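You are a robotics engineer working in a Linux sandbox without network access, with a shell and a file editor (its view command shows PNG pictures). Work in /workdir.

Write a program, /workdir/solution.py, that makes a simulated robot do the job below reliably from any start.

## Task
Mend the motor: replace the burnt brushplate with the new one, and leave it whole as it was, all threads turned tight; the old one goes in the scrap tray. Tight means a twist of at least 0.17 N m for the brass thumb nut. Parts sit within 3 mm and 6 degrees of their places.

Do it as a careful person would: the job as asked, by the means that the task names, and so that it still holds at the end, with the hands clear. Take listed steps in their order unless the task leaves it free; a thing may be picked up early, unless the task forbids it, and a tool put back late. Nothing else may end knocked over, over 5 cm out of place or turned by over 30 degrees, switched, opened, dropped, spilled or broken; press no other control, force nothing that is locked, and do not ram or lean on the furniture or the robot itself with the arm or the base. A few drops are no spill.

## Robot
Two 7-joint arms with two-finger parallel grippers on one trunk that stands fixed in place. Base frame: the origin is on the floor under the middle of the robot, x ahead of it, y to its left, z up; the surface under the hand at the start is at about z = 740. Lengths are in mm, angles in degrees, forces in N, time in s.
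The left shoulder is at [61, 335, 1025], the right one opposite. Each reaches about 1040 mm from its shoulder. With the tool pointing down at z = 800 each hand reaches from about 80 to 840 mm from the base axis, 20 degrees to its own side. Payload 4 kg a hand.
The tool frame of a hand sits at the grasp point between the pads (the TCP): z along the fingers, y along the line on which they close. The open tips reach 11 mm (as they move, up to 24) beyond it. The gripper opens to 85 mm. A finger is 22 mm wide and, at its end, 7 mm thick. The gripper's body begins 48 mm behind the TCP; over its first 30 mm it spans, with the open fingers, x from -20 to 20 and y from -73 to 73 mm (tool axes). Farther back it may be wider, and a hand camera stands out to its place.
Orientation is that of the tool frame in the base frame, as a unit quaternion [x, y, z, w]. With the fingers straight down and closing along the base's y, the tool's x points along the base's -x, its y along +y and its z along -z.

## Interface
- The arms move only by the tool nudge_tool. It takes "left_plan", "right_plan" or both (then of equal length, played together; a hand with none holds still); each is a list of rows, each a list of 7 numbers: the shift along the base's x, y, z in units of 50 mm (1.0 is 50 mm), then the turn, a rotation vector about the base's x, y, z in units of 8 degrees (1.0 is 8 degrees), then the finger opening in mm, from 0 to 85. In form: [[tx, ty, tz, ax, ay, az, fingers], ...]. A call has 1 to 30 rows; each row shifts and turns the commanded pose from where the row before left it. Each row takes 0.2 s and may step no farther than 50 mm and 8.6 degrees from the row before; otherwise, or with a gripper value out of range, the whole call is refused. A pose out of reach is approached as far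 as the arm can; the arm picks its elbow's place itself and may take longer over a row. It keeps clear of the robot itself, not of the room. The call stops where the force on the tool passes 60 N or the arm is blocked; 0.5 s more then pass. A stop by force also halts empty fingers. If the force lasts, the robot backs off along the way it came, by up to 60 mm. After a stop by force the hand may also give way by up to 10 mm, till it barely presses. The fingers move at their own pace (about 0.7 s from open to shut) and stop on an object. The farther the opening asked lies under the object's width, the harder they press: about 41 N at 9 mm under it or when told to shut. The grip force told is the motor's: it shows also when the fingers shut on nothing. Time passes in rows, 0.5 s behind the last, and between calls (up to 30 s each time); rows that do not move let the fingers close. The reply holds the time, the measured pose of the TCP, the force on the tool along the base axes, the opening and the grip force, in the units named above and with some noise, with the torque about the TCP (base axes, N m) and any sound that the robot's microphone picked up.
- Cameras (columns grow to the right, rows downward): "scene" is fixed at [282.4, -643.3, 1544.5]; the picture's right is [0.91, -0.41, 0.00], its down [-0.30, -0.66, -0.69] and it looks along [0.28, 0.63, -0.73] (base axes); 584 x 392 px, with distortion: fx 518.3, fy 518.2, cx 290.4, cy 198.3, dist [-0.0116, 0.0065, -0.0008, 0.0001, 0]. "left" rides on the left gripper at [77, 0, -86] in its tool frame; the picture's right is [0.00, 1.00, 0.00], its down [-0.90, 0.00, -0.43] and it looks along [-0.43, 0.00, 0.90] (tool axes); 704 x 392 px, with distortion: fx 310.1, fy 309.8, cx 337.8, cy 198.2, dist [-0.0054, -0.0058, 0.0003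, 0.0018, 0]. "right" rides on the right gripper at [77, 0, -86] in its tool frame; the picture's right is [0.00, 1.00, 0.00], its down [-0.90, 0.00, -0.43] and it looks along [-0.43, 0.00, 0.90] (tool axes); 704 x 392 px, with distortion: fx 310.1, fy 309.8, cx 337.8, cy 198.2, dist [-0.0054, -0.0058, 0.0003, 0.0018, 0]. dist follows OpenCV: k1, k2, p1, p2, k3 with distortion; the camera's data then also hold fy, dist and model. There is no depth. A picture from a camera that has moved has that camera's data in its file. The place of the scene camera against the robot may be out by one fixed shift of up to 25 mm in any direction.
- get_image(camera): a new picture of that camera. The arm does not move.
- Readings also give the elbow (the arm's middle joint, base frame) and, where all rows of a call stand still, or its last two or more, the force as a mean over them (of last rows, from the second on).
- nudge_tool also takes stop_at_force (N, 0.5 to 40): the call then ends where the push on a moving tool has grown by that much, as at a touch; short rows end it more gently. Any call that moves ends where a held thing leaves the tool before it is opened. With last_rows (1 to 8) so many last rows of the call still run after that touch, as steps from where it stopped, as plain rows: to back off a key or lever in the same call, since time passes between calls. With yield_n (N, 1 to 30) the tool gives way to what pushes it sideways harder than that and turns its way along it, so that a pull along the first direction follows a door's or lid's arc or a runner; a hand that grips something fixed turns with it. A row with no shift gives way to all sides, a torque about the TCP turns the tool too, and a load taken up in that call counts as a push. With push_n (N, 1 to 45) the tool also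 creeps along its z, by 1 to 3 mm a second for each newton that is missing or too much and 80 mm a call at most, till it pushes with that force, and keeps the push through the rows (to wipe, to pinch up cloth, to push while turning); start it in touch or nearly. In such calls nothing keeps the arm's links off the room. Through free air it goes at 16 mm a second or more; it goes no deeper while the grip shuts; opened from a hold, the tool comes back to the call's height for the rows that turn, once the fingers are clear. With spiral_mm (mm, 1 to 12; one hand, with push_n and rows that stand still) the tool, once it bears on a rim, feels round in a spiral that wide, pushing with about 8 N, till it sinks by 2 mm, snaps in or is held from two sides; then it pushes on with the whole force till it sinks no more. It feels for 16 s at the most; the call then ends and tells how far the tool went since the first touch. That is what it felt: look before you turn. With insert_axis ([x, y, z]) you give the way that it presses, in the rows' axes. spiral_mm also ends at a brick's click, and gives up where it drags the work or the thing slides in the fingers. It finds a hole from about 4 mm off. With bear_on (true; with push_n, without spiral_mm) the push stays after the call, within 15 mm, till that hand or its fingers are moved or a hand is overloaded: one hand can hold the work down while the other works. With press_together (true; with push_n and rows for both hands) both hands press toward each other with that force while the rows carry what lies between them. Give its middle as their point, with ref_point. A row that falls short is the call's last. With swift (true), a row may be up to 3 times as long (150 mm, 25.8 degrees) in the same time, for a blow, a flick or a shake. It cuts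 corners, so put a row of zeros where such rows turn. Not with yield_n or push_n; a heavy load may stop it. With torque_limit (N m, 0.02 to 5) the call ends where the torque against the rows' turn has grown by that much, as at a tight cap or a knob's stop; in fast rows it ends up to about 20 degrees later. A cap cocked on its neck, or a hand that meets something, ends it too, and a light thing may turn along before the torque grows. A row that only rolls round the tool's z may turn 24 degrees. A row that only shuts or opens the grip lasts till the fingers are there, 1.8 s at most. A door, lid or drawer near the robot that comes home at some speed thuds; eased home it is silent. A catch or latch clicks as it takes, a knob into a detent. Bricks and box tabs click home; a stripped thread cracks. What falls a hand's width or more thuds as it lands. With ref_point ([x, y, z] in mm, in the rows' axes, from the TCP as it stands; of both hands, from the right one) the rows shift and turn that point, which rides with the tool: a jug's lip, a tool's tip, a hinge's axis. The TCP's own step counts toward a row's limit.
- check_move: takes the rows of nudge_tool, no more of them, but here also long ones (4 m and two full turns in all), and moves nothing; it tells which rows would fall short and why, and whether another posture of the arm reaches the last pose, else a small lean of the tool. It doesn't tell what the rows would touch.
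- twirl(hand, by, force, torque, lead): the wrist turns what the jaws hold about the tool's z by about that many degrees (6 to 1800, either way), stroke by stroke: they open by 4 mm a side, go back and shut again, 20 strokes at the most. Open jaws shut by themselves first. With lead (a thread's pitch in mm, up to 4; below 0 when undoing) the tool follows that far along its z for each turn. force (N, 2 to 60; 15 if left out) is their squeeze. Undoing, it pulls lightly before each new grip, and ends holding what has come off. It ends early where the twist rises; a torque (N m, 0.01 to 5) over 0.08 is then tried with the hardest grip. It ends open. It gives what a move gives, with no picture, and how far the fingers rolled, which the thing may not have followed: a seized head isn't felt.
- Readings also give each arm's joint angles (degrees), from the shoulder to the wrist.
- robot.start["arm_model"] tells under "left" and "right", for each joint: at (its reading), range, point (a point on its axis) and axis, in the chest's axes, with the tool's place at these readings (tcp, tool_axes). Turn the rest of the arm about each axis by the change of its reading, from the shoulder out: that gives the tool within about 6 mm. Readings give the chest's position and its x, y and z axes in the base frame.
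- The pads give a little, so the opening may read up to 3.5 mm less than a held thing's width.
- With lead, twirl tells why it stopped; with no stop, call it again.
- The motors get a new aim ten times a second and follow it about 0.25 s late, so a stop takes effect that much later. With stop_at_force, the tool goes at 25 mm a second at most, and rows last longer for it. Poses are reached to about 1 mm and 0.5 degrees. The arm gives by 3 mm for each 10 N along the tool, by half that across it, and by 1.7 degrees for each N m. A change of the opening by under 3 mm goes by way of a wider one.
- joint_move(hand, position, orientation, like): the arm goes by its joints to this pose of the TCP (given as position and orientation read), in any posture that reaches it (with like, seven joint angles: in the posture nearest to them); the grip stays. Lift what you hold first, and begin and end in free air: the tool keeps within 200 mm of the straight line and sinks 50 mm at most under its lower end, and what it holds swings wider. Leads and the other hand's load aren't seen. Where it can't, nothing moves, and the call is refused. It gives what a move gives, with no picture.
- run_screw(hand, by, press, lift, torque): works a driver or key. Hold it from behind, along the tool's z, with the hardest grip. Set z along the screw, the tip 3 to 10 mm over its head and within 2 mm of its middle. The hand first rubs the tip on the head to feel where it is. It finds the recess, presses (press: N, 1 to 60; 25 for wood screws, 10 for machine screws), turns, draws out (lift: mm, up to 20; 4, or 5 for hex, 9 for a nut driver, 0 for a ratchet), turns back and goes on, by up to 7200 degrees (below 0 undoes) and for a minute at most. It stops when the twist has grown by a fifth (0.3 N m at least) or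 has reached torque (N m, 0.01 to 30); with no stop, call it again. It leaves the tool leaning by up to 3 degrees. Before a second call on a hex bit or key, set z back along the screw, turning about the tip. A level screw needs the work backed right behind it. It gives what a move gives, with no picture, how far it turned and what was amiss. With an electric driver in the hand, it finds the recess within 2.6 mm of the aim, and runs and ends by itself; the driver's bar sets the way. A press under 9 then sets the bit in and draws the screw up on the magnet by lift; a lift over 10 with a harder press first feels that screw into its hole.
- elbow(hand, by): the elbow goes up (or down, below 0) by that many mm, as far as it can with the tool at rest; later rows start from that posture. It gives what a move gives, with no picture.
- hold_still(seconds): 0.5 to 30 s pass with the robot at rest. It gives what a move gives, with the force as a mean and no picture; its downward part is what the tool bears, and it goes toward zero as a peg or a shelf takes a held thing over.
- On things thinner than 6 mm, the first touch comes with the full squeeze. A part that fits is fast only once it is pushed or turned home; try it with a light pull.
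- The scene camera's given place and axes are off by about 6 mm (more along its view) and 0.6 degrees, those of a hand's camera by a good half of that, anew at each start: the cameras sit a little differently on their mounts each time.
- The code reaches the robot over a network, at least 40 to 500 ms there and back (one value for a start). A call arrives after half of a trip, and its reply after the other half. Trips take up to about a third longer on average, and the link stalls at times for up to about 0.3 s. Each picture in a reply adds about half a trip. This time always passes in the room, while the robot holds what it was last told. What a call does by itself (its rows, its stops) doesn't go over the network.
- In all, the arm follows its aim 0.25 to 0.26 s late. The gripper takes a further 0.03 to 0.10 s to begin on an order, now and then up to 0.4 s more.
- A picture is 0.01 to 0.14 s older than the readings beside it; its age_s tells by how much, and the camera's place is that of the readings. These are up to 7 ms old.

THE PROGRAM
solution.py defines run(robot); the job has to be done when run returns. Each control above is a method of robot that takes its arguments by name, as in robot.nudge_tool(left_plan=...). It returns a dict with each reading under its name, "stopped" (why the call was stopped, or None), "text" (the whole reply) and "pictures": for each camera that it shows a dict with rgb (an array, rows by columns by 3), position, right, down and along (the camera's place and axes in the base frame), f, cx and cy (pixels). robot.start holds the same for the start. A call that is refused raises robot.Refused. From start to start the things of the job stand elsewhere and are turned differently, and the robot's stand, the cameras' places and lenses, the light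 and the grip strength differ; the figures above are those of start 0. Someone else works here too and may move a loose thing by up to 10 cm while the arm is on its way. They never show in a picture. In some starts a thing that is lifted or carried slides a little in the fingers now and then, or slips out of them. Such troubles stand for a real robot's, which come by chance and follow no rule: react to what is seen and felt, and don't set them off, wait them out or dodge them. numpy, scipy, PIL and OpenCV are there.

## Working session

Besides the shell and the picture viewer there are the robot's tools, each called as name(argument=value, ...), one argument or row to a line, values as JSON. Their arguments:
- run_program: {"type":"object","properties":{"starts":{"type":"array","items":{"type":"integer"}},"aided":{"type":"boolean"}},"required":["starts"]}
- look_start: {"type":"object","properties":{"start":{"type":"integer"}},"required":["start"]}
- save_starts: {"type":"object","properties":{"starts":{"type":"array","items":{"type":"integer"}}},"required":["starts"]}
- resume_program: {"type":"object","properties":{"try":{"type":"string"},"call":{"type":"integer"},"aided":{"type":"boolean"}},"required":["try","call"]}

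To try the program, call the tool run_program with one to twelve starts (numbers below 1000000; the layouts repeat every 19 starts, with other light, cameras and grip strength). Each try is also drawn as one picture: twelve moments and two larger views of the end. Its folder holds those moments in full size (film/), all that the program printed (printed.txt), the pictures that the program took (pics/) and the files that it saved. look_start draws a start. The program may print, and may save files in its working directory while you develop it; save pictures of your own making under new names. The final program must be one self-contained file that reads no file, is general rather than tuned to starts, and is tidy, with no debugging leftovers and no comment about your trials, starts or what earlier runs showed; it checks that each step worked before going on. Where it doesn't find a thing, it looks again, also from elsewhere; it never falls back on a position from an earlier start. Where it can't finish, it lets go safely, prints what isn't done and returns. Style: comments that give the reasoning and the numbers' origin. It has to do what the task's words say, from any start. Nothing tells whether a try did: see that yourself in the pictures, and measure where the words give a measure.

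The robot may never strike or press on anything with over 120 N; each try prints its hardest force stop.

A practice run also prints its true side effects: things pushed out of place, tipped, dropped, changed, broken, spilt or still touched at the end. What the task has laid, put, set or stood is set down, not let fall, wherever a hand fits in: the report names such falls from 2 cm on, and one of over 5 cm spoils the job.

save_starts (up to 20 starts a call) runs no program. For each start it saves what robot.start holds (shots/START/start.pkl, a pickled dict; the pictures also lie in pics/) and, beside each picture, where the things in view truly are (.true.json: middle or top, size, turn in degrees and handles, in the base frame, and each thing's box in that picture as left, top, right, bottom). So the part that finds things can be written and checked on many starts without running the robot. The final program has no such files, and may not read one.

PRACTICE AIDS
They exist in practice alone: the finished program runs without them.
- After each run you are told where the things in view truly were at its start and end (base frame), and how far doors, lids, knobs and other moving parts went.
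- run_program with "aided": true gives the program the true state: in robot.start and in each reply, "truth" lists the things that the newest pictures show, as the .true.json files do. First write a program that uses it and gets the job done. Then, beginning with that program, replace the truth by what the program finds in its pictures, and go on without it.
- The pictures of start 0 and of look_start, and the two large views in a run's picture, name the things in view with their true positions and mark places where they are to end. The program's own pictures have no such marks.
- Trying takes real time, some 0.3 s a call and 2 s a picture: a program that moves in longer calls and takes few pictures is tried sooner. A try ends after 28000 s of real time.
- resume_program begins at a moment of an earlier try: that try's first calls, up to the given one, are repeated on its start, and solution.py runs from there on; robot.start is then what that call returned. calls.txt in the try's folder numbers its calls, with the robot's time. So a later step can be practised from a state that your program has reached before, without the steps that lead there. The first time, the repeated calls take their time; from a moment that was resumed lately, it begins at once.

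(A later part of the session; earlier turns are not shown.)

```bash
cd /workdir && sed -n 1,420p src/job.py
```

```text
# ---------------------------------------------------------------------------- job

TRAVEL = 170.0      # TCP over the table: any held part then passes 8 mm over the motor
TRAY_FLOOR, TRAY_HALF = 4.0, 70.0


class Job:
    def __init__(self, robot):
        self.robot = robot
        self.arms = [Arm(robot, 'left'), Arm(robot, 'right')]
        self.table = 740.0      # as the task gives it; a touch on the motor refines it
        self.views = [arm.view(robot.start['pictures'][arm.name]) for arm in self.arms]
        self.scene = View(robot.start['pictures']['scene'])
        self.active = self.worker = self.motor = self.tray = None
        self.new = Plate('new brushplate', None)
        self.parts, self.bad_spots = [], []

    # ---- getting about

    def use(self, arm):
        """Only one arm is over the work at a time; the other waits high at its own side."""
        if self.active is not arm:
            for other in self.arms:
                if other is not arm:
                    self.stand_back(other)
            self.active = arm
        return arm

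    def stand_back(self, arm):
        aside = np.array([380.0, 400.0 * arm.side, self.table + 300])
        if np.linalg.norm(arm.aim - aside) > 10:
            self.rise(arm)
            arm.go(aside, arm.easy_yaw(aside), opening=85.0)

    def rise(self, arm):
        if arm.aim[2] < self.table + TRAVEL - 2:
            arm.go(arm.within_reach(at_height(arm.aim, self.table + TRAVEL)), step=30)

    def travel(self, arm, point, yaw, opening=None):
        """To travel height over a point."""
        self.rise(arm)
        arm.go(arm.within_reach(at_height(point, max(point[2], self.table + TRAVEL))), yaw, opening=opening)

    def approach(self, arm, point, yaw, opening=None):
        """To a point below travel height: directly if that is a small move, else from above."""
        if flat_distance(arm.aim, point) > 25 or abs(yaw - arm.yaw) > 15:
            self.travel(arm, point, yaw, opening)
        arm.go(point, yaw, opening=opening, step=30)

    def look(self, arm):
        self.views = self.views[-9:] + [arm.look()]
        return self.views[-1]

    def reaches(self, arm, point, height):
        return arm.spare_reach(at_height(point, self.table + height)) >= 0

    def arm_for(self, point):
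        """The working arm if it can look at and handle a thing there, else the nearer one."""
        if self.reaches(self.worker, point, 75):
            return self.worker
        return max(self.arms, key=lambda arm: arm.spare_reach(at_height(point, self.table + 75)))

    def obstacles(self, but=None):
        """What stands on the table, as (place, radius, top)."""
        things = [(self.motor.origin, 53, self.table + NUT_TOP + 6), (self.motor.origin, 82, self.table + 8)]
        things += [(self.motor([62, y, 0]), 22, self.table + 68) for y in (-40, 0, 40)]      # the bracket
        things += [(part.pose.origin, part.shape.radius, part.pose.origin[2] + part.shape.height)
                   for part in self.parts if part is not but and part.pose is not None and part.held is None]
        return things

    def cramp(self, tool, opening, but=None):
        """How badly the hand would crowd the things about it; 0 with 15 mm to spare all round."""
        half = opening / 2
        balls = np.array([(0, side * y, z, r) for side in (-1, 1) for y, z, r in
                          ((half + 4, 10, 12), (half + 16, -22, 17), (53, -63, 22))]
                         + [(0, 0, -70, 32), (0, 0, -115, 48), (0, 0, -175, 48), (77, 0, -100, 34)])
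        centres, radii = tool(balls[:, :3]), balls[:, 3]
        total = 0.0
        for place, radius, top in self.obstacles(but):
            aside = np.maximum(np.linalg.norm(centres[:, :2] - place[:2], axis=1) - radius, 0)
            total += max(0.0, 15 - (np.hypot(aside, np.maximum(centres[:, 2] - top, 0)) - radii).min())
        # The leaflet leans back from about 120 mm behind the motor, if it stands there at all.
        behind = centres[:, 0] + radii - (self.motor.origin[0] + 120 + 0.45 * (centres[:, 2] - self.table))
        return total + 0.3 * max(0.0, behind.max() + 15)

    def choose_yaw(self, arm, part, tcp, yaws):
        """Of the headings that the wrist can take, the one with room, with the camera on the
        robot's side (no glare from there), and with little turning."""
        yaws = [y for y in (arm.unwound(yaw, tcp) for yaw in yaws) if y is not None]
        if not yaws:
            raise Trouble(f'the wrist cannot turn to the {part.name}')
        on_motor = flat_distance(tcp, self.motor.origin) < 45
        return min(yaws, key=lambda yaw: 0.05 * abs(wrap(yaw)) + 0.01 * abs(yaw - arm.yaw) + (
            0 if on_motor else self.cramp(Pose(tcp, attitude(yaw)), part.opening, part)))

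    # ---- finding things

    def find_nut_pair(self, view, near, span):
        """Two brass rings on the motor's top, as far apart as its studs: right one first."""
        probe = Nut('nut', Pose(near))
        seat = at_height(near, self.table + Nut.seat)
        nuts = [view.fit(NUT, Pose(centre - up(26)), [3, 3, 5, 0, 0, 0])
                for centre in view.circles(seat + up(26), span, 12.25, count=10)
                if probe.coloured(view, Pose(centre - up(26)))]
        pairs = [(first + second, a, b) for a, first in nuts for b, second in nuts
                 if min(first, second) > 0.55 and b.origin[1] > a.origin[1] and abs(flat_distance(a.origin, b.origin) - 76) < 9]
        return max(pairs, key=lambda pair: pair[0])[1:] if pairs else None

    def find_motor(self):
        """Blue patches are the candidates, the nearest first: the leaflet behind shows blue too."""
        middle = np.array([600, 0, self.table + 6])
        places = sorted((patch.mean(0) for view in self.views + [self.scene]
                         for patch in view.patches(middle, 400, 'blue', 700)), key=lambda place: place[0])
        places += [np.array([x, y, self.table]) for x in (560, 680) for y in (0, 170, -170)]
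        tried = []
        for place in places:
            if any(flat_distance(place, other) < 60 for other in tried):
                continue
            tried.append(place)
            arm = self.use(max(self.arms, key=lambda a: a.spare_reach(at_height(place, self.table + TRAVEL))))
            # High enough to pass over the leaflet, which is 265 mm tall.
            lookout = arm.within_reach(at_height(place, self.table + 290) - [40, 0, 0])
            arm.go(lookout, arm.easy_yaw(lookout))
            pair = self.find_nut_pair(self.look(arm), place, 140)
            if pair:
                right, left = (nut.origin for nut in pair)
                self.motor = Pose(at_height((right + left) / 2, self.table), yaw=bearing(left - right) - 90)
                return
        raise Trouble('the motor was not found')

    def choose_worker(self):
        """One arm does all the work on the motor. It has to reach both studs, and is best the one
        that also reaches the tray and the new plate, so that these need no handing over."""
        for view in self.views:
            self.note_tray(view, self.motor.origin, 450)
            self.new.pose = self.new.pose or self.glimpse(view, self.new, self.motor.origin, 450)

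        def merit(arm):
            spare = min(arm.spare_reach(self.motor([0, y, TRAVEL])) for y in STUDS)
            things = sum(self.reaches(arm, pose.origin, 100) for pose in (self.tray, self.new.pose) if pose)
            return min(spare, 10), things, spare

        return max(self.arms, key=merit)

    def measure_motor(self):
        """Looks at the two nuts from all sides, which calibrates the camera and places the studs,
        and touches the cover's boss for the height."""
        arm = self.worker = self.use(self.choose_worker())
        views, sightings, middles = [], [], []
        for height, turn in ((215, 0), (165, 0), (165, 90), (165, 180), (165, 270)):
            point = arm.within_reach(self.motor(up(height)))
            arm.go(point, arm.unwound(arm.side * turn, point) if turn else arm.easy_yaw(point), opening=85.0)
            view = self.look(arm)
            pair = self.find_nut_pair(view, self.motor.origin, 60)
            if pair:
                views.append(view)
                sightings.append(view.project(np.array([nut(up(26)) for nut in pair])))
                middles.append((pair[0].origin + pair[1].origin) / 2)
        if len(views) < 4:
            raise Trouble('the nuts were not seen from all sides')
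        boss = at_height(np.mean(middles, axis=0), self.table + BOSS_TOP)
        arm.go(boss + up(tip_reach(0) + 20), opening=0.0)
        arm.rest(3)
        if not arm.feel(boss + up(tip_reach(0) - 12), 3.0, step=1.5):
            raise Trouble("the cover's boss was not felt")
        self.table = arm.position[2] - tip_reach(0) - BOSS_TOP
        marks = np.array([[0, y, NUT_TOP] for y in STUDS])
        self.motor = arm.calibrate(views, sightings, marks, Pose(at_height(boss, self.table), yaw=self.motor.yaw))
        arm.go(arm.aim + up(20))

    def list_parts(self):
        def in_motor(kind, name, y=0.0):
            home = self.motor * Pose([0, y, kind.seat])
            return kind(name, home, home)

        self.nuts = [in_motor(Nut, name, y) for name, y in zip(('right nut', 'left nut'), STUDS)]
        self.cover, self.disc = in_motor(Cover, 'cover'), in_motor(Disc, 'insulating disc')
        self.old = in_motor(BurntPlate, 'burnt brushplate')
        self.new.home = self.old.home
        self.parts = [*self.nuts, self.cover, self.disc, self.old, self.new]

    def glimpse(self, view, part, near, span):
        """The part's pose if this picture shows it on the table (or in the tray)."""
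        hidden_by = [(BODY, self.motor)]
        if part.pose is None:
            part.pose = Pose(near)
            found = self.glimpse(view, part, near, span)
            part.pose = None
            return found
        found = part.search(view, at_height(near, self.table), span, hidden_by)
        if found and self.tray is not None and flat_distance(found.origin, self.tray.origin) < TRAY_HALF - 5:
            found = part.search(view, at_height(found.origin, self.table + TRAY_FLOOR), 10, hidden_by)
        return found

    def note_tray(self, view, near, span):
        """Takes the tray's place from a red square of its size that shows whole."""
        for patch in view.patches(at_height(near, self.table + 16), span, 'red', 5000):
            centre, sides, turn = cv2.minAreaRect(patch[:, :2].astype(np.float32))
            if min(sides) > 2 * TRAY_HALF - 10 and max(sides) < 2 * TRAY_HALF + 22:
                self.tray = Pose([*centre, self.table + TRAY_FLOOR], yaw=turn)
                return True
        return False

    def lookouts(self, near):
        """Arms and points from which to search: over the last known place, then all over the bench."""
        places = [near] + sorted((self.motor([x, y, 0]) for x in (-190, 0) for y in (-290, -130, 130, 290)),
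                                 key=lambda place: flat_distance(place, near))
        for place in places:
            arm = self.arm_for(place)
            point = arm.within_reach(at_height(place, self.table + 235) - [25, 0, 0])
            self.travel(self.use(arm), point, arm.easy_yaw(point), 85.0)
            yield self.look(arm), place

    def hunt(self, part):
        """Searches for a part that is not where it was last seen."""
        for view, place in self.lookouts(part.pose.origin if part.pose else self.motor([-60, 180, 0])):
            found = self.in_seat(view, part) or self.glimpse(view, part, place, 260)
            if found and not any(other is not part and other.shape is part.shape and other.pose is not None
                                 and other.tints == part.tints
                                 and np.linalg.norm(other.pose.origin - found.origin) < 12 for other in self.parts):
                part.pose = found
                return
        raise Trouble(f'the {part.name} was not found')

    def in_seat(self, view, part):
        """The part's home pose, if the picture shows it sitting there."""
        if not part.coloured(view, part.home):
            return None
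        if isinstance(part, BurntPlate):        # black on black: only its red block shows well
            for turn in (0, 180):
                home = part.home * Pose([0, 0, 0], yaw=turn)
                if has_tint(view.colours(home(ring_points(2.5, 12) - [36, 0, 0])), 'red').sum() > 12:
                    return home
            return None
        pose, support = view.fit(part.shape, part.home, [2, 2, 3, 0, 0, 0], reaches=(3, 2, 2))
        shift = pose.origin - part.home.origin
        return part.home if support > 0.45 and np.hypot(*shift[:2]) < 2.0 and abs(shift[2]) < 2.0 else None

    def calibrate_on(self, arm, plate):
        """The helping arm's camera is calibrated on a plate's stud holes."""
        marks = np.array([[0, y, plate.rim[1]] for y in STUDS])
        views, sightings = [], []
        for turn in (0, 110, 220):
            point = arm.within_reach(plate.pose.origin + up(TRAVEL - 15))
            self.approach(arm, point, arm.easy_yaw(point), 85.0) if not turn else arm.go(point, arm.easy_yaw(point) + arm.side * turn)
            view = self.look(arm)
            found = self.glimpse(view, plate, plate.pose.origin, 25)
            if found:
                views.append(view)
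                sightings.append(view.project(view.fit(PLATE, found, [2, 2, 6, 0, 0, 2])[0](marks)))
        if len(views) < 3:
            self.hunt(plate)
            raise Trouble(f'the {plate.name} was not seen from all sides')
        plate.pose = arm.calibrate(views, sightings, marks, plate.pose)

    def free_spot(self, part, arms):
        """A bare place on the table in front of the motor that these arms reach."""
        radius = part.shape.radius
        things = [(p.pose.origin, p.shape.radius) for p in self.parts if p is not part and p.pose is not None]
        things += [(spot, 20) for spot in self.bad_spots] + [(self.motor.origin, 75)]
        things += [(self.tray.origin, TRAY_HALF * 1.35)] if self.tray else []
        rated = []
        for x in range(-250, -59, 10):
            for y in range(-240, 241, 10):
                spot = self.motor([x, y, 0])
                room = min(flat_distance(spot, place) - size - radius for place, size in things)
                if room > 25 and all(self.reaches(arm, spot, TRAVEL) for arm in arms):
                    # Room for the open fingers matters most, then a short way.
                    rated.append((flat_distance(spot, self.motor.origin) - 4 * min(room, 55), x, y))
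        for _, x, y in sorted(rated):
            if self.is_bare(self.motor([x, y, 0]), radius + 12):
                return self.motor([x, y, 0])
        raise Trouble(f'there is no free place for the {part.name}')

    def is_bare(self, spot, radius):
        """By the newest picture that shows the place: plain grey, without edges."""
        for view in reversed(self.views):
            points, colour, shown = view.plan(spot, radius, 3.0)
            inside = np.linalg.norm(points - spot, axis=-1) <= radius
            hidden = BODY.hides(points[inside] - self.motor.origin - up(50), view.eye - self.motor.origin - up(50), 5.0)
            if shown[inside].all() and not hidden.any():
                slope = np.hypot(*np.gradient(colour.mean(-1)))[inside]
                return has_tint(colour[inside], 'grey').mean() > 0.98 and slope.max() < 0.05
        return False

    # ---- handling

    def sight(self, arm, part, onward):
        """Brings the hand over the part, turned for the grip, and measures it from there."""
        for _ in range(4):
            grips = [g for g in part.grips if onward is None or arm.unwound(onward.yaw + g, onward.origin) is not None]
            yaw = self.choose_yaw(arm, part, part.pose(up(part.hold)), [part.pose.yaw + g for g in grips])
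            point = arm.within_reach(part.pose(up(part.shape.height + 50)))
            self.approach(arm, point, yaw, 85.0)
            view = self.look(arm)
            if part.is_home():
                found = self.in_seat(view, part)
            else:
                found = self.glimpse(view, part, part.pose.origin, 2 * part.shape.radius)
            if found is None:
                self.hunt(part)
                raise Trouble(f'the {part.name} is not where it was')
            moved = flat_distance(found.origin, part.pose.origin) > 8 or abs(wrap(found.yaw - part.pose.yaw, 180)) > 10
            yaw += wrap(found.yaw - part.pose.yaw, 180)
            flipped = abs(wrap(found.yaw - part.pose.yaw)) > 90
            part.pose = found
            if not moved and not flipped:
                return yaw
        raise Trouble(f'the {part.name} does not lie still')

    def grip(self, arm, part, yaw):
        """Goes down round the part and shuts the fingers on it."""
        tcp = part.pose(up(part.hold))
        arm.go(tcp + up(part.shape.height + tip_reach(part.opening) + 6 - part.hold), yaw, opening=part.opening, step=20)
        arm.rest(2)
        if arm.feel(tcp, 6.0, step=4.0) and arm.position[2] > tcp[2] + 1.5:
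            raise Trouble(f'the fingers met something on the way down to the {part.name}')
        arm.rest(1, opening=0.0)
        arm.rest(2)
        if abs(arm.gap - part.width + 0.5) > 3.0:
            raise Trouble(f'the fingers shut to {arm.gap:.0f} mm on the {part.name}')
        part.held = Pose(arm.position, arm.orientation).inverse() * part.pose
        part.held.origin[1] = 0.0       # the fingers centre it
        arm.load = part

    def lift(self, arm, part):
        """Straight up, slowly till the part is off the studs or the table."""
        clear = part.entry + 4 if flat_distance(arm.aim, self.motor.origin) < 45 else 10
        top = part.pose(up(part.hold + clear))[2]
        if arm.aim[2] < top and arm.feel(at_height(arm.aim, top), 20.0, step=4.0):
            raise Trouble(f'the {part.name} does not come up')
        self.rise(arm)
        self.check_hold(arm, part)

    def check_hold(self, arm, part):
        if arm.gap < part.width - 4:
            raise Trouble(f'the {part.name} has slipped out of the fingers')

    def take(self, arm, part, onward=None):
        """Picks a part up, with a grip that also suits the pose it is to take."""
        self.use(arm)
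        if not arm.calibrated:
            self.calibrate_on(arm, part)
        self.grip(arm, part, self.sight(arm, part, onward))
        self.lift(arm, part)

    def measure_hold(self, arm, part):
        """Sees how the part sits in the fingers now."""
        self.check_hold(arm, part)
        view = arm.look()
        guess = view.tool * part.held
        level, support = view.fit(part.shape, guess, [2, 2, 0, 0, 0, part.yaw_slack / 2])
        free = [view.fit(part.shape, guess.nudged([*view.tool.turn.apply([x, 0, z]), 0, 0, 0]),
                         [3, 3, 3, 3, 3, part.yaw_slack / 2], reaches=(7, 5, 3, 2, 2))
                for x, z in ((0, 0), (-4, 0), (4, 0), (0, 5))]
        pose, free_support = max(free, key=lambda found: found[1])
        # Height and tilt are seen less well than they are kept by the fingers: only a clear change counts.
        change = np.degrees((pose.turn * level.turn.inv()).magnitude())
        if abs(pose.origin[2] - level.origin[2]) < 1.2 and change < 2.5 or free_support < support + 0.03:
            pose, free_support = level, support
        if free_support < 0.8 * part.least_support:
            raise Trouble(f'the {part.name} is not seen in the fingers')
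        part.held = view.tool.inverse() * pose

    def tool_for(self, arm, part, place, yaw):
        """TCP and angles that give the held part this pose; `yaw` is near the hand's yaw there."""
        tool = place * part.held.inverse()
        angles = angles_of(tool.turn)
        angles[0] = yaw + wrap(angles[0] - yaw)
        return tool.origin, angles

    def turned_with(self, part, origin, yaw):
        """The level pose that the held part has at a place when the hand has this yaw."""
        return Pose(origin, yaw=(Pose(origin, attitude(yaw)) * part.held).yaw)

    def release(self, arm, part, pose):
        arm.rest(1, opening=part.opening)
        arm.rest(1)
        part.pose, part.held, arm.load = pose, None, None
        arm.go(arm.aim - arm.orientation.apply([0, 0, part.shape.height + tip_reach(part.opening) + 6 - part.hold]), step=8)

    def set_down(self, arm, part, spot):
        """Stands the held part on a level place and lets go once that bears it."""
        yaw = self.choose_yaw(arm, part, spot + up(part.hold), arm.yaw + np.arange(0, 360, 15))
        self.travel(arm, spot, yaw)
        self.measure_hold(arm, part)
        place = self.turned_with(part, spot, yaw)
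        tcp, angles = self.tool_for(arm, part, place, yaw)
        arm.go(tcp + up(46), *angles, step=30)
        if not (arm.feel(tcp + up(4), 4.0, step=5.0) or arm.feel(tcp - up(5), 2.5, step=1.0)) or arm.position[2] > tcp[2] + 6:
            self.bad_spots.append(spot)
            self.rise(arm)
            raise Trouble(f'the {part.name} found no footing at the height of the table')
        self.check_hold(arm, part)
        self.release(arm, part, place)

    def park(self, arm, part, arms=None):
        """Sets the held part aside and sees that it lies there."""
        for _ in range(3):
            count = len(self.bad_spots)
            try:
                self.set_down(arm, part, self.free_spot(part, arms or [arm]))
                break
            except Trouble:
                if len(self.bad_spots) == count:
                    raise
        else:
            raise Trouble(f'the {part.name} could not be set down')
        arm.go(arm.aim + up(25), opening=85.0)
        found = self.glimpse(self.look(arm), part, part.pose.origin, 30)
        if found:
            part.pose = found
        else:
            self.hunt(part)

    def thread(self, arm, part, home, yaw, sink):
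        """Lowers the held part over the studs or the shaft, to `sink` mm over its seat. The holes
        leave about a millimetre of play, so misses are followed by tries a millimetre aside."""
        tries = [(0, 0)] * 2 + [(r, a) for r, count in ((1.1, 6), (2.1, 10)) for a in np.arange(count) * 360 / count]
        self.travel(arm, home.origin, yaw)
```

```bash
cd /workdir && sed -n 420,645p src/job.py; cat src/dev.py; cat vlib.py; cat lg.sh
```

```text
        self.travel(arm, home.origin, yaw)
        for number, (aside, direction) in enumerate(tries):
            if number in (0, 1, 5, 9, 13):
                self.measure_hold(arm, part)
            tcp, angles = self.tool_for(arm, part, home.nudged([*aside * heading(direction), 0, 0, 0]), yaw)
            arm.go(tcp + up(part.entry + 6), *angles, step=10)
            arm.feel(tcp + up(max(part.entry - 5, sink - 1)), 4.0, step=1.5)
            if arm.position[2] - tcp[2] < part.entry - 2.5:
                break
            arm.go(arm.aim + up(4), step=4)
        else:
            raise Trouble(f'the {part.name} does not go on')
        for force in (7.0, 9.0, 12.0, 15.0):
            if arm.position[2] - tcp[2] < sink + 1.0 and force > 7:
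                return
            arm.feel(at_height(arm.aim, tcp[2] + sink - 2.5), force, step=2.0)
            self.check_hold(arm, part)
            if arm.position[2] - tcp[2] >= sink + 1.0:
                # It rubs: give way to the side push (the arm yields 0.15 mm a newton).
                arm.rest(3)
                arm.go(arm.aim + np.clip(0.2 * arm.read('wrist_force') * [1, 1, 0], -0.8, 0.8) + up(0.5))
        if arm.position[2] - tcp[2] > sink + 2.0:
            raise Trouble(f'the {part.name} stops short of its seat')

    # ---- the nuts

    def stroke(self, arm, to_yaw, pull=0.0, step=24.0, **options):
        """Turns a gripped nut, following its thread and pulling by `pull` mm more."""
        count = int(np.ceil(abs(to_yaw - arm.yaw) / step))
        poses = [(arm.aim + up(PITCH * turn / 360 + pull * min(1.0, k / 2)), arm.angles + [turn, 0, 0], 0.0)
                 for k, turn in enumerate(np.linspace(0, to_yaw - arm.yaw, count + 1))][1:]
        return arm.play(poses + poses[-1:] * 2, **options)

    def regrip(self, arm, nut, yaw, tcp):
        """Opens, turns the empty hand back and grips the nut again."""
        arm.rest(1, opening=nut.opening)
        count = int(np.ceil(abs(yaw - arm.yaw) / 24))
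        start, angles = arm.aim, arm.angles
        poses = [(start + (tcp - start) * k, angles + (np.array([yaw, 0, 0]) - angles) * k, nut.opening)
                 for k in np.arange(1, count + 1) / count]
        stopped = arm.play(poses + [(*poses[-1][:2], 0.0)])
        if stopped:
            raise Trouble(f'turning back round the {nut.name}: {stopped}')
        if abs(arm.gap - nut.width) > 3.5:
            raise Trouble(f'the {nut.name} is not between the fingers')

    def undo(self, nut):
        """Unscrews a nut. It leaves the thread only if it is pulled meanwhile, so the hand leads
        the thread by 3 mm (some 5 N); it is off when that pull is gone and it comes up freely."""
        arm = self.worker
        tcp = nut.home(up(nut.hold))
        low, high = arm.yaw_range(tcp)
        low = high - 312
        self.approach(arm, arm.within_reach(tcp + up(20)), low, nut.opening)
        self.grip(arm, nut, low)
        turned = 0.0
        for number in range(12):
            if number:
                self.regrip(arm, nut, low, tcp + up(PITCH * min(turned / 360, 6.0)))
            stopped = self.stroke(arm, high, pull=3.0)
            turned += arm.yaw - low
            if stopped:
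                raise Trouble(f'undoing the {nut.name}: {stopped}')
            if (arm.read('wrist_force')[2] > -2.0 or turned > 6 * 360) and turned > 3 * 360:
                if not arm.feel(tcp + up(nut.entry + 4), 4.0, step=1.5):
                    self.rise(arm)
                    return
        raise Trouble(f'the {nut.name} does not come off')

    def screw_on(self, nut):
        """Sets a nut on its stud, runs it down and tightens it."""
        arm = self.worker
        tcp = nut.home(up(nut.hold))
        low, high = arm.yaw_range(tcp)
        low = high - 312
        self.thread(arm, nut, self.turned_with(nut, nut.home.origin, high), high, sink=6.0)
        turned = 0.0
        for number in range(11):
            if number:
                self.regrip(arm, nut, high, tcp + up(max(0.0, 6.0 - PITCH * turned / 360)))
            stopped = self.stroke(arm, low, pull=-0.8 if number == 0 else 0.0, torque_limit=0.22)
            turned += high - arm.yaw
            nut.pose = nut.home
            if stopped and turned > 5 * 360:
                break
        else:
            raise Trouble(f'the {nut.name} does not draw tight')
        self.tighten(arm, nut)
        self.release(arm, nut, nut.home)

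    def tighten(self, arm, nut):
        low, high = arm.yaw_range(arm.aim)
        self.regrip(arm, nut, (low + high) / 2 + 60, nut.home(up(nut.hold)))
        arm.reply = self.robot.twirl(hand=arm.name, by=90, force=40, torque=0.3, lead=PITCH)
        arm.adopt_reading()

    # ---- the steps

    def recover(self):
        """After trouble: what is still held is set down, and the hand goes up open."""
        arm = self.active
        part = arm.load
        if part is not None and arm.gap >= part.width - 4:
            self.lift(arm, part)
            self.park(arm, part)
        elif part is not None:
            part.held = arm.load = None
        if arm.opening < 30:
            arm.rest(1, opening=min(85.0, max(30.0, arm.gap + 12)))
        self.rise(arm)

    def remove_nut(self, nut):
        if nut.is_home():
            self.undo(nut)
            self.park(self.worker, nut)

    def remove(self, part):
        if part.is_home():
            self.take(self.worker, part)
            self.park(self.worker, part)

    def find_tray(self, arm):
        """Looks at the tray past the held plate, from one side of it or the other."""
        near = self.tray.origin if self.tray else self.motor([0, -240, 0])
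        for side, back in ((1, 0), (-1, 0), (1, 110), (-1, 110), (1, -110)):
            yaw = arm.easy_yaw(near)
            point = at_height(near, self.table + 200) + side * 190 * heading(yaw + 90) - back * heading(yaw)
            point = arm.within_reach(point)
            self.travel(arm, point, arm.easy_yaw(point))
            if self.note_tray(self.look(arm), near, 260):
                return
        raise Trouble('the scrap tray was not found')

    def in_tray(self, part):
        return np.abs(self.tray.inverse()(part.pose.origin)[:2]).max() < TRAY_HALF - 42 if self.tray else False

    def scrap(self):
        plate = self.old
        for _ in range(3):
            if self.in_tray(plate):
                return
            first = self.worker if plate.is_home() else self.arm_for(plate.pose.origin)
            last = self.arm_for(self.tray.origin) if self.tray else first
            if not plate.is_home() and self.reaches(last, plate.pose.origin, 75):
                first = last
            self.take(first, plate)
            if plate.is_home():
                self.new.home = plate.pose      # the new one goes in the same way round
            if first is last:
                self.find_tray(first)
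            if not self.reaches(first, self.tray.origin, 75):
                self.park(first, plate, self.arms)
                continue
            self.set_down(first, plate, self.tray.origin)
            self.rise(first)
            view = self.look(first)
            self.note_tray(view, self.tray.origin, 150)
            found = self.glimpse(view, plate, plate.pose.origin, 40)
            if found:
                plate.pose = found
            else:
                self.hunt(plate)
        if not self.in_tray(plate):
            raise Trouble('the burnt brushplate is not in the tray')

    def fetch(self, part, onward=None):
        """Gets a part into the working hand, by way of the other one if it lies out of reach."""
        if part.pose is None:
            self.hunt(part)
        if self.arm_for(part.pose.origin) is not self.worker:
            helper = self.arm_for(part.pose.origin)
            self.take(helper, part)
            self.park(helper, part, self.arms)
        self.take(self.worker, part, onward)

    def install(self, part):
        arm = self.worker
        if part.pose is not None and part.is_home():
            return
        self.fetch(part, part.home)
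        yaw = arm.unwound(angles_of((part.home * part.held.inverse()).turn)[0], part.home.origin)
        if yaw is None:
            raise Trouble(f'the wrist cannot turn the {part.name} to its place')
        self.thread(arm, part, part.home, yaw, sink=0.0)
        self.release(arm, part, part.home)
        arm.go(arm.within_reach(part.home(up(part.shape.height + 50))), opening=85.0)
        if not self.in_seat(self.look(arm), part):
            raise Trouble(f'the {part.name} is not seen in its seat')

    def refit_nut(self, nut):
        self.fetch(nut)
        self.screw_on(nut)

    def steps(self):
        yield 'find the motor', self.find_motor
        yield 'measure the motor', self.measure_motor
        self.list_parts()
        for nut in self.nuts:
            yield f'take off the {nut.name}', lambda: self.remove_nut(nut)
        for part in (self.cover, self.disc):
            yield f'take off the {part.name}', lambda: self.remove(part)
        yield 'put the burnt brushplate in the scrap tray', self.scrap
        for part in (self.new, self.disc, self.cover):
            yield f'fit the {part.name}', lambda: self.install(part)
        for nut in self.nuts:
            yield f'screw on the {nut.name}', lambda: self.refit_nut(nut)

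    def run(self):
        for name, step in self.steps():
            for attempt in range(5):
                try:
                    if attempt:
                        self.recover()
                    step()
                    break
                except (Trouble, self.robot.Refused) as trouble:
                    print(f'{name}: {trouble}')
            else:
                print(f'Not done: {name}, and what follows it.')
                break
        for arm in self.arms:
            self.stand_back(arm)


def run(robot):
    Job(robot).run()


# ======================= practice harness (not part of the final program)
import pickle, sys, functools, traceback
np.set_printoptions(suppress=True, precision=1, linewidth=200)
LOG = open('log.txt', 'w', buffering=1)
DEV = dict(job=None, n=0, calls=0, t=0, truth=None, depth=0)
def log(*a): print(f"[{DEV['calls']:3} {DEV['t']:6.1f}]", ' ' * DEV['depth'], *a, file=LOG)
KEY = {'nut': 13, 'cover': 19.5, 'disc': 5, 'new': 7.5, 'burnt': 7.5}
def truth_of(part, pose):
    key = [k for k in KEY if k in part.name][0]
    c = [t for t in DEV['truth'] or [] if key in t['name'] and 'centre' in t]
    if not c or pose is None: return f'{part.name}: est {None if pose is None else pose.origin} truth {[(t["centre"], t["yaw"], t["tilt"]) for t in c]}'
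    mid = pose(up(KEY[key])); t = min(c, key=lambda t: np.linalg.norm(mid - t['centre']))
    return f"{part.name}: err {mid - t['centre']} yaw {0 if key in ('nut',) else wrap(pose.yaw - t['yaw'] - 90):.1f} tilt {pose.tilt:.1f} | true {t['centre']} {t['yaw']} {t['tilt']}"
class Spy:
    def __init__(s, robot): s.r = robot; s.start = robot.start; s.Refused = robot.Refused; s.state = robot.start
    def __getattr__(s, name):
        def call(**k):
            DEV['calls'] += 1
            o = getattr(s.r, name)(**k)
            if name == 'get_image':
                job = DEV['job']; arm = [a for a in job.arms if a.name == k['camera']]
                DEV['truth'] = o.get('truth'); DEV['n'] += 1
                p = dict(o['pictures'][k['camera']]); p['png'] = cv2.imencode('.png', p.pop('rgb'))[1]
                fr = [f.name for f in traceback.extract_stack() if f.name not in ('look', 'call', 'wrapped', '<lambda>')]
                pickle.dump(dict(pictures={k['camera']: p}, truth=o.get('truth'), state={a: b for a, b in arm[0].reply.items() if a not in ('pictures', 'truth', 'arm_model')},
                                 fix=arm[0].mount_fix, shift=np.mean(arm[0].shifts, 0), table=job.table, motor=job.motor and (job.motor.origin, job.motor.yaw),
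                                 parts=[(q.name, q.pose and (q.pose.origin, q.pose.turn.as_quat()), q.held and (q.held.origin, q.held.turn.as_quat())) for q in job.parts]),
                            open(f"p{DEV['calls']:03}_{fr[-1]}.pkl", 'wb'))
                log('picture', fr[-1])
            elif name != 'check_move':
                DEV['t'] = o['time']; h = 'left' if 'left_plan' in k or k.get('hand') == 'left' else 'right'
                e = angles_of(Rotation.from_quat(o[h + '_orientation']))
                extra = [l for l in o['text'].split('\n') if not l.startswith(('left_', 'right_', 'chest', 'time', 'left joints', 'right joints'))]
                log(name[:5], h[0], len(k.get(h + '_plan', [])), {a: b for a, b in k.items() if 'plan' not in a} or '', np.array(o[h + '_position']), e, 'F', o[h + '_wrist_force'], 'T', o[h + '_ft_torque'], 'gap', o[h + '_finger_gap'], o[h + '_grip_force'], 'J7', o[h + '_joint angles'][6], *[x.split('; the comm')[0] for x in extra])
            return o
        return call
def trace(name, after=None):
    f = getattr(Job, name)
    @functools.wraps(f)
    def wrapped(self, *a, **k):
        part = [x for x in a if isinstance(x, Part)]
        log('>', name, *[x.name for x in part]); DEV['depth'] += 1
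        try:
            r = f(self, *a, **k)
        except Trouble as t:
            log('TROUBLE', t); raise
        finally:
            DEV['depth'] -= 1
        if after: log('<', name, after(self, a, part[0] if part else None, r))
        return r
    setattr(Job, name, wrapped)
for n in 'grip lift take set_down thread undo screw_on tighten recover release scrap install calibrate_on'.split(): trace(n)
trace('find_motor', lambda j, a, p, r: (j.motor.origin, j.motor.yaw))
trace('measure_motor', lambda j, a, p, r: (np.round(j.motor.origin, 2).tolist(), round(j.motor.yaw, 2), np.round(j.worker.mount_fix, 2).tolist(), j.worker.name))
trace('list_parts', lambda j, a, p, r: (j.new.pose and j.new.pose.origin, j.tray and j.tray.origin))
for n in ('sight', 'park', 'hunt'): trace(n, lambda j, a, p, r: truth_of(p, p.pose))
trace('measure_hold', lambda j, a, p, r: f"held {p.held.origin} {angles_of(p.held.turn)} " + truth_of(p, Pose(a[0].position, a[0].orientation) * p.held))
trace('in_seat', lambda j, a, p, r: (bool(r), truth_of(p, p.home)))
trace('free_spot', lambda j, a, p, r: r)
trace('find_tray', lambda j, a, p, r: (j.tray.origin, [t.get('top') for t in DEV['truth'] or [] if 'tray' in t['name']]))
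def run(robot):
    job = DEV['job'] = Job(Spy(robot)); job.run()
    print('calls', DEV['calls'], 'pictures', DEV['n'])
import pickle,glob,sys
exec(''.join(open('src/'+f+'.py').read() for f in ('head','arm','vision','parts')))
np.set_printoptions(suppress=True,precision=2,linewidth=160)
def load(f,fix=np.zeros(6),shift=np.zeros(3)):
    o=pickle.load(open(f,'rb')); c,p=list(o['pictures'].items())[0]
    gap=o['state'][c+'_finger_gap'] if 'state' in o else None
    v=View(p,gap,shift,fix); v.truth=o.get('truth'); v.cam=c; v.state=o.get('state'); v.name=f
    return v
def true(v,key):
    return [t for t in v.truth if key in t['name'] and 'centre' in t]
def draw(v,items,sc=3,box=None,mask=True):
    im=cv2.resize(np.ascontiguousarray(v.picture['rgb'][...,::-1]),None,fx=sc,fy=sc,interpolation=cv2.INTER_CUBIC)
    if mask:
        cs,_=cv2.findContours(cv2.resize(v.usable,None,fx=sc,fy=sc,interpolation=0),cv2.RETR_LIST,cv2.CHAIN_APPROX_SIMPLE); cv2.drawContours(im,cs,-1,(255,128,0),1)
    allp=[]
    for sh,po in items:
        pts,px,n=v.outline(sh,po)
        if not len(px): continue
        off,w=v.snap(px,n,2); allp.append(px)
        for q,o,ww in zip(px,off,w):
            cv2.circle(im,tuple(np.round((q+.5)*sc-.5).astype(int)),1,(0,255,0) if abs(o)<1 and ww>.2 else (0,0,255),-1)
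    if box:
        c=(np.vstack(allp).mean(0) if allp else np.array([352,196]))*sc
        im=cv2.getRectSubPix(im,(box,box),tuple(map(float,np.round(c))))
    cv2.putText(im,getattr(v,'name','')[-26:],(4,14),0,.45,(0,255,255),1)
    return im
def sheet(ims,cols,out='v/a.png'):
    ims=list(ims)
    while len(ims)%cols: ims.append(ims[0]*0)
    cv2.imwrite(out,np.vstack([np.hstack(ims[k:k+cols]) for k in range(0,len(ims),cols)]))

def shift_of(files):
    d=[]
    for f in files:
        o=pickle.load(open(f,'rb')); c,p=list(o['pictures'].items())[0]
        d.append(np.array(o['state'][c+'_position'])-tool_by_camera(p).origin)
    return np.mean(d,0)
def circle_fit(items,x,y,r,z,shape,reach=2.5,fixz=False,name='',sel=None):
    """items: (view,pose); fits radius and height of one circle"""
    a=np.linspace(0,2*np.pi,120,endpoint=False); u=np.c_[np.cos(a),np.sin(a),0*a]; t=np.c_[-np.sin(a),np.cos(a),0*a]
    P=lambda r,z:u*r+[x,y,z]
    for it in range(4):
        M=[]
        for v,po in items:
            px=v.project(po(P(r,z))); al=v.project(po(P(r,z)+.1*t))-px; n=al[:,::-1]*[1,-1]/np.hypot(*al.T)[:,None]
            ok=v.shows(px[None])[0]&~shape.hides(P(r,z),po.inverse()(v.eye),-1.0)
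            if ok.sum()<3: continue
            off,w=v.snap(px[ok],n[ok],reach); M.append((v,po,ok,px[ok]+off[:,None]*n[ok],n[ok],w))
        f=lambda q:np.concatenate([((v.project(po(P(q[0],q[1])[ok]))-tg)*n).sum(1)*w for v,po,ok,tg,n,w in M]+[[(q[1]-z)*(1000 if fixz else .1)]])
        o=least_squares(f,[r,z],loss='cauchy',f_scale=.5); r,z=o.x
    w=np.concatenate([m[5] for m in M])
    print(f'{name} r {r:.2f} z {z:.2f} med|res| {np.median(np.abs(o.fun[:-1][w>.3])):.2f} clear {np.mean(w>.3):.2f} n {len(w)}')

def dload(f):
    """dev-harness pickle"""
    o=pickle.load(open(f,'rb')); c,p=list(o['pictures'].items())[0]
    p=dict(p); p['rgb']=cv2.imdecode(p['png'],1)
    v=View(p,o['state'][c+'_finger_gap'],o['shift'],o['fix']); v.truth=o.get('truth'); v.cam=c; v.state=o['state']; v.name=f; v.o=o
    v.motor=o['motor'] and Pose(o['motor'][0],yaw=o['motor'][1]); v.table=o['table']
    return v
#!/bin/bash
# lg.sh RUN FROM TO : compact log between call numbers
awk -v a=$2 -v b=$3 '{n=$0; sub(/^\[ */,"",n); n=n+0; if (n>=a && n<=b) print}' runs/$1/log.txt | sed -E 's/stopped in row/STOP/; s/\((right|left) hand\): the force on the tool changed by as much as was asked//; s/ J7 [-0-9.]+//; s/\{.stop_at_force.: ([0-9.]+)\}/f\1/; s/ +/ /g' | { if [ "$4" = T ]; then cat; else sed -E 's/ T \[[^]]*\]//'; fi; } | cut -c1-${5:-230}
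```

View /workdir/start0/pics/000_scene.png

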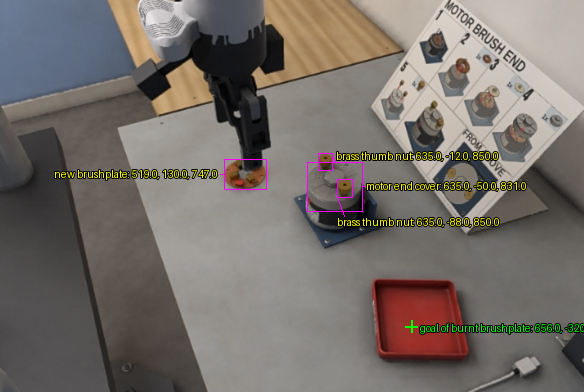

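```bash
cd /workdir && ls runs; ls runs/014_start0 | head -80; ls runs/011_start0 runs/012_start0 | grep -i lying; cat t13.py t14.py
```

```text
002_start0
003_start0
004_start0
005_start0
006_start0
007_start0
008_start0
009_start0
010_start0
011_start0
012_start0
013_start1
013_start10
013_start2
013_start4
013_start8
013_start9
014_start0
014_start2
014_start8
015_start0
016_start0
calls.txt
film
film.png
log.txt
p007_find_motor.pkl
p010_measure_motor.pkl
p013_measure_motor.pkl
p016_measure_motor.pkl
p020_measure_motor.pkl
p023_measure_motor.pkl
p060_measure_hold.pkl
p069_park.pkl
p106_measure_hold.pkl
p114_park.pkl
p119_sight.pkl
p129_measure_hold.pkl
p137_park.pkl
p142_sight.pkl
p153_measure_hold.pkl
p162_park.pkl
p166_sight.pkl
p176_find_tray.pkl
p180_measure_hold.pkl
p189_measure_hold.pkl
p200_park.pkl
p207_sight.pkl
p218_find_tray.pkl
p223_measure_hold.pkl
p235_scrap.pkl
p240_sight.pkl
p251_measure_hold.pkl
p259_install.pkl
p267_sight.pkl
p278_measure_hold.pkl
p287_install.pkl
p293_sight.pkl
p308_sight.pkl
p319_measure_hold.pkl
p329_install.pkl
p334_sight.pkl
p345_measure_hold.pkl
p350_measure_hold.pkl
p389_sight.pkl
p399_measure_hold.pkl
pics
printed.txt
solution.py
lying0.pkl
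lying1.pkl
lying0.pkl
lying1.pkl
lying2.pkl
lying3.pkl
lying4.pkl
from vlib import *
fx=pickle.load(open('fixes.pkl','rb'))[0]
ims=[]
M=Pose([635,-50,815.])
for v,M in [(load('runs/008_start0/bare0.pkl',*fx),M),(load('runs/008_start0/bare1.pkl',*fx),M),(dload('runs/014_start0/p166_sight.pkl'),M),(dload('runs/014_start0/p259_install.pkl'),M),(dload('runs/014_start0/p007_find_motor.pkl'),M),(dload('runs/014_start0/p287_install.pkl'),M)]:
    im=draw(v,[(PLATE,M)],sc=2,box=460,mask=False); ims.append(im)
sheet(ims,3)
from vlib import *
ims=[]
for f in ('p007_find_motor','p010_measure_motor','p016_measure_motor','p020_measure_motor','p023_measure_motor'):
    v=dload(f'runs/014_start0/{f}.pkl'); o=pickle.load(open('runs/014_start0/p060_measure_hold.pkl','rb')); v.correct(o['fix'])
    row=[]
    for z in (746,802):
        P,c,s=v.plan(np.array([635,-50,z]),100,0.6)
        im=np.clip(c[...,::-1]*170,0,255).astype(np.uint8).copy()
        for k in range(-100,101,20):
            q=int((k+100)/.6); cv2.line(im,(q,0),(q,333),(0,255,255) if k else (0,0,255),1); cv2.line(im,(0,q),(333,q),(0,255,255) if k else (0,0,255),1)
        row.append(cv2.addWeighted(im,.3,np.clip(c[...,::-1]*170,0,255).astype(np.uint8),.7,0))
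    ims.append(np.vstack(row))
sheet(ims,5)
```

```bash
cd /workdir && grep -h twirl runs/014_start*/log.txt runs/015_start0/log.txt runs/015_start0/printed.txt | cut -c1-520 | head -40; cat src/exp1.py
```

```text
[382  790.1]    twirl r 0 {'hand': 'right', 'by': 90, 'force': 40, 'torque': 0.3, 'lead': 1.0} [634.8 -88.8 876. ] [-98.8   0.2   0.1] F [-0.6, -0.2, 0.5] T [0.01, -0.05, 0.01] gap 37.5 0.0 J7 35.1 fingers rolled: 12.0 strokes: 2 stopped: the twist at the wrist rose to the torque asked for
[424  932.8]    twirl r 0 {'hand': 'right', 'by': 90, 'force': 40, 'torque': 0.3, 'lead': 1.0} [635.2 -11.4 875.6] [-104.5   -0.2   -0.1] F [0.9, -0.2, 0.1] T [0.0, -0.01, -0.03] gap 37.0 0.0 J7 31.1 fingers rolled: 21.0 strokes: 2 stopped: the twist at the wrist rose to the torque asked for
[372  778.2]    twirl l 0 {'hand': 'left', 'by': 90, 'force': 40, 'torque': 0.3, 'lead': 1.0} [635.1  12.  875.2] [-179.    -0.1   -0.1] F [-0.2, -1.1, -0.6] T [0.02, -0.06, 0.04] gap 37.5 0.1 J7 -14.5 fingers rolled: 41.0 strokes: 2 stopped: the twist at the wrist rose to the torque asked for
[416  912.8]    twirl l 0 {'hand': 'left', 'by': 90, 'force': 40, 'torque': 0.3, 'lead': 1.0} [634.8  88.7 875.3] [113.9   0.9   0.1] F [-0.1, 0.2, 0.8] T [0.02, 0.02, 0.0] gap 38.0 0.0 J7 43.2 fingers rolled: 90.0 strokes: 2
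[277  588.7]    twirl r 0 {'hand': 'right', 'by': 90, 'force': 40, 'torque': 0.3, 'lead': 1.0} [685.5 -86.9 876.4] [-108.     0.1   -0.1] F [0.2, -0.3, 0.3] T [-0.01, -0.01, -0.01] gap 37.5 0.1 J7 52.1 fingers rolled: 21.0 strokes: 2 stopped: the twist at the wrist rose to the torque asked for
[321  729.6]    twirl r 0 {'hand': 'right', 'by': 90, 'force': 40, 'torque': 0.3, 'lead': 1.0} [685.  -11.8 876.4] [-81.2  -0.2   0.3] F [0.4, 0.0, 0.3] T [0.04, -0.02, -0.02] gap 37.8 0.1 J7 73.3 fingers rolled: 1.0 strokes: 2 stopped: the twist at the wrist rose to the torque asked for
twirl 0.2 cmd 2.2 meas 2.2 T [-0.04  0.01 -0.02] F [-0.6  0.4  0.7] gap 37.0 (-127.0, [635.0, -88.0, 850.0]) ['fingers rolled: 37.0', 'strokes: 2', 'stopped: the twist at the wrist rose to the torque asked for']
twirl 0.3 cmd 1.1 meas 1.1 T [-0.02 -0.01 -0.01] F [-0.1 -0.5  0.3] gap 37.0 (-127.0, [635.0, -88.0, 850.0]) ['fingers rolled: 1.0', 'strokes: 2', 'stopped: the twist at the wrist rose to the torque asked for']
twirl 0.5 cmd 2.4 meas 2.4 T [ 0.   -0.03  0.03] F [-0.5 -0.3  0. ] gap 37.0 (-128.0, [635.0, -88.0, 850.0]) ['fingers rolled: 60.0', 'strokes: 2']
twirl 1.0 cmd 3.6 meas 3.6 T [-0.03 -0.03  0.  ] F [-0.1 -0.1  0.1] gap 37.4 (-129.0, [635.0, -88.0, 850.0]) ['fingers rolled: 60.0', 'strokes: 2']

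import time
def run(robot):
    np.set_printoptions(suppress=True, precision=2, linewidth=200)
    arm = Arm(robot, 'right'); arm.opening = 0.0
    y0 = arm.yaw
    def nut():
        o = robot.get_image(camera='right')
        c = [t for t in o['truth'] if 'nut' in t['name']]
        t = min(c, key=lambda t: flat_distance(t['centre'], arm.position))
        return t['yaw'], t['centre']
    def show(tag, pic=False):
        a = arm.read('ft_torque'); f = arm.read('wrist_force')
        snd = [l for l in arm.reply['text'].split('\n') if not l.startswith(('left_', 'right_', 'chest', 'time', 'left joints', 'right joints'))]
        print(tag, 'cmd %.1f meas %.1f' % (arm.yaw - y0, wrap(angles_of(arm.orientation)[0] - y0)), 'T', a, 'F', f, 'gap', arm.gap, nut() if pic else '', snd, flush=True)
    for i in range(3):
        arm.rest(5); show('base')
    for k in range(14):
        p = arm.line(yaw=arm.yaw + 2.5); arm.play(p + p[-1:] * 4); show('undo', k % 2)
    for k in range(40):
        p = arm.line(yaw=arm.yaw - 2.5); arm.play(p + p[-1:] * 4); show('tight', k % 2)
    arm.rest(1, opening=38.0); arm.rest(3); show('open', True)
    for tq in (0.2, 0.3, 0.5, 1.0):
        arm.reply = robot.twirl(hand='right', by=60, force=40, torque=tq, lead=1.0); arm.adopt_reading(); show('twirl %s' % tq, True)grep: runs/015_start0/log.txt: No such file or directory
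```

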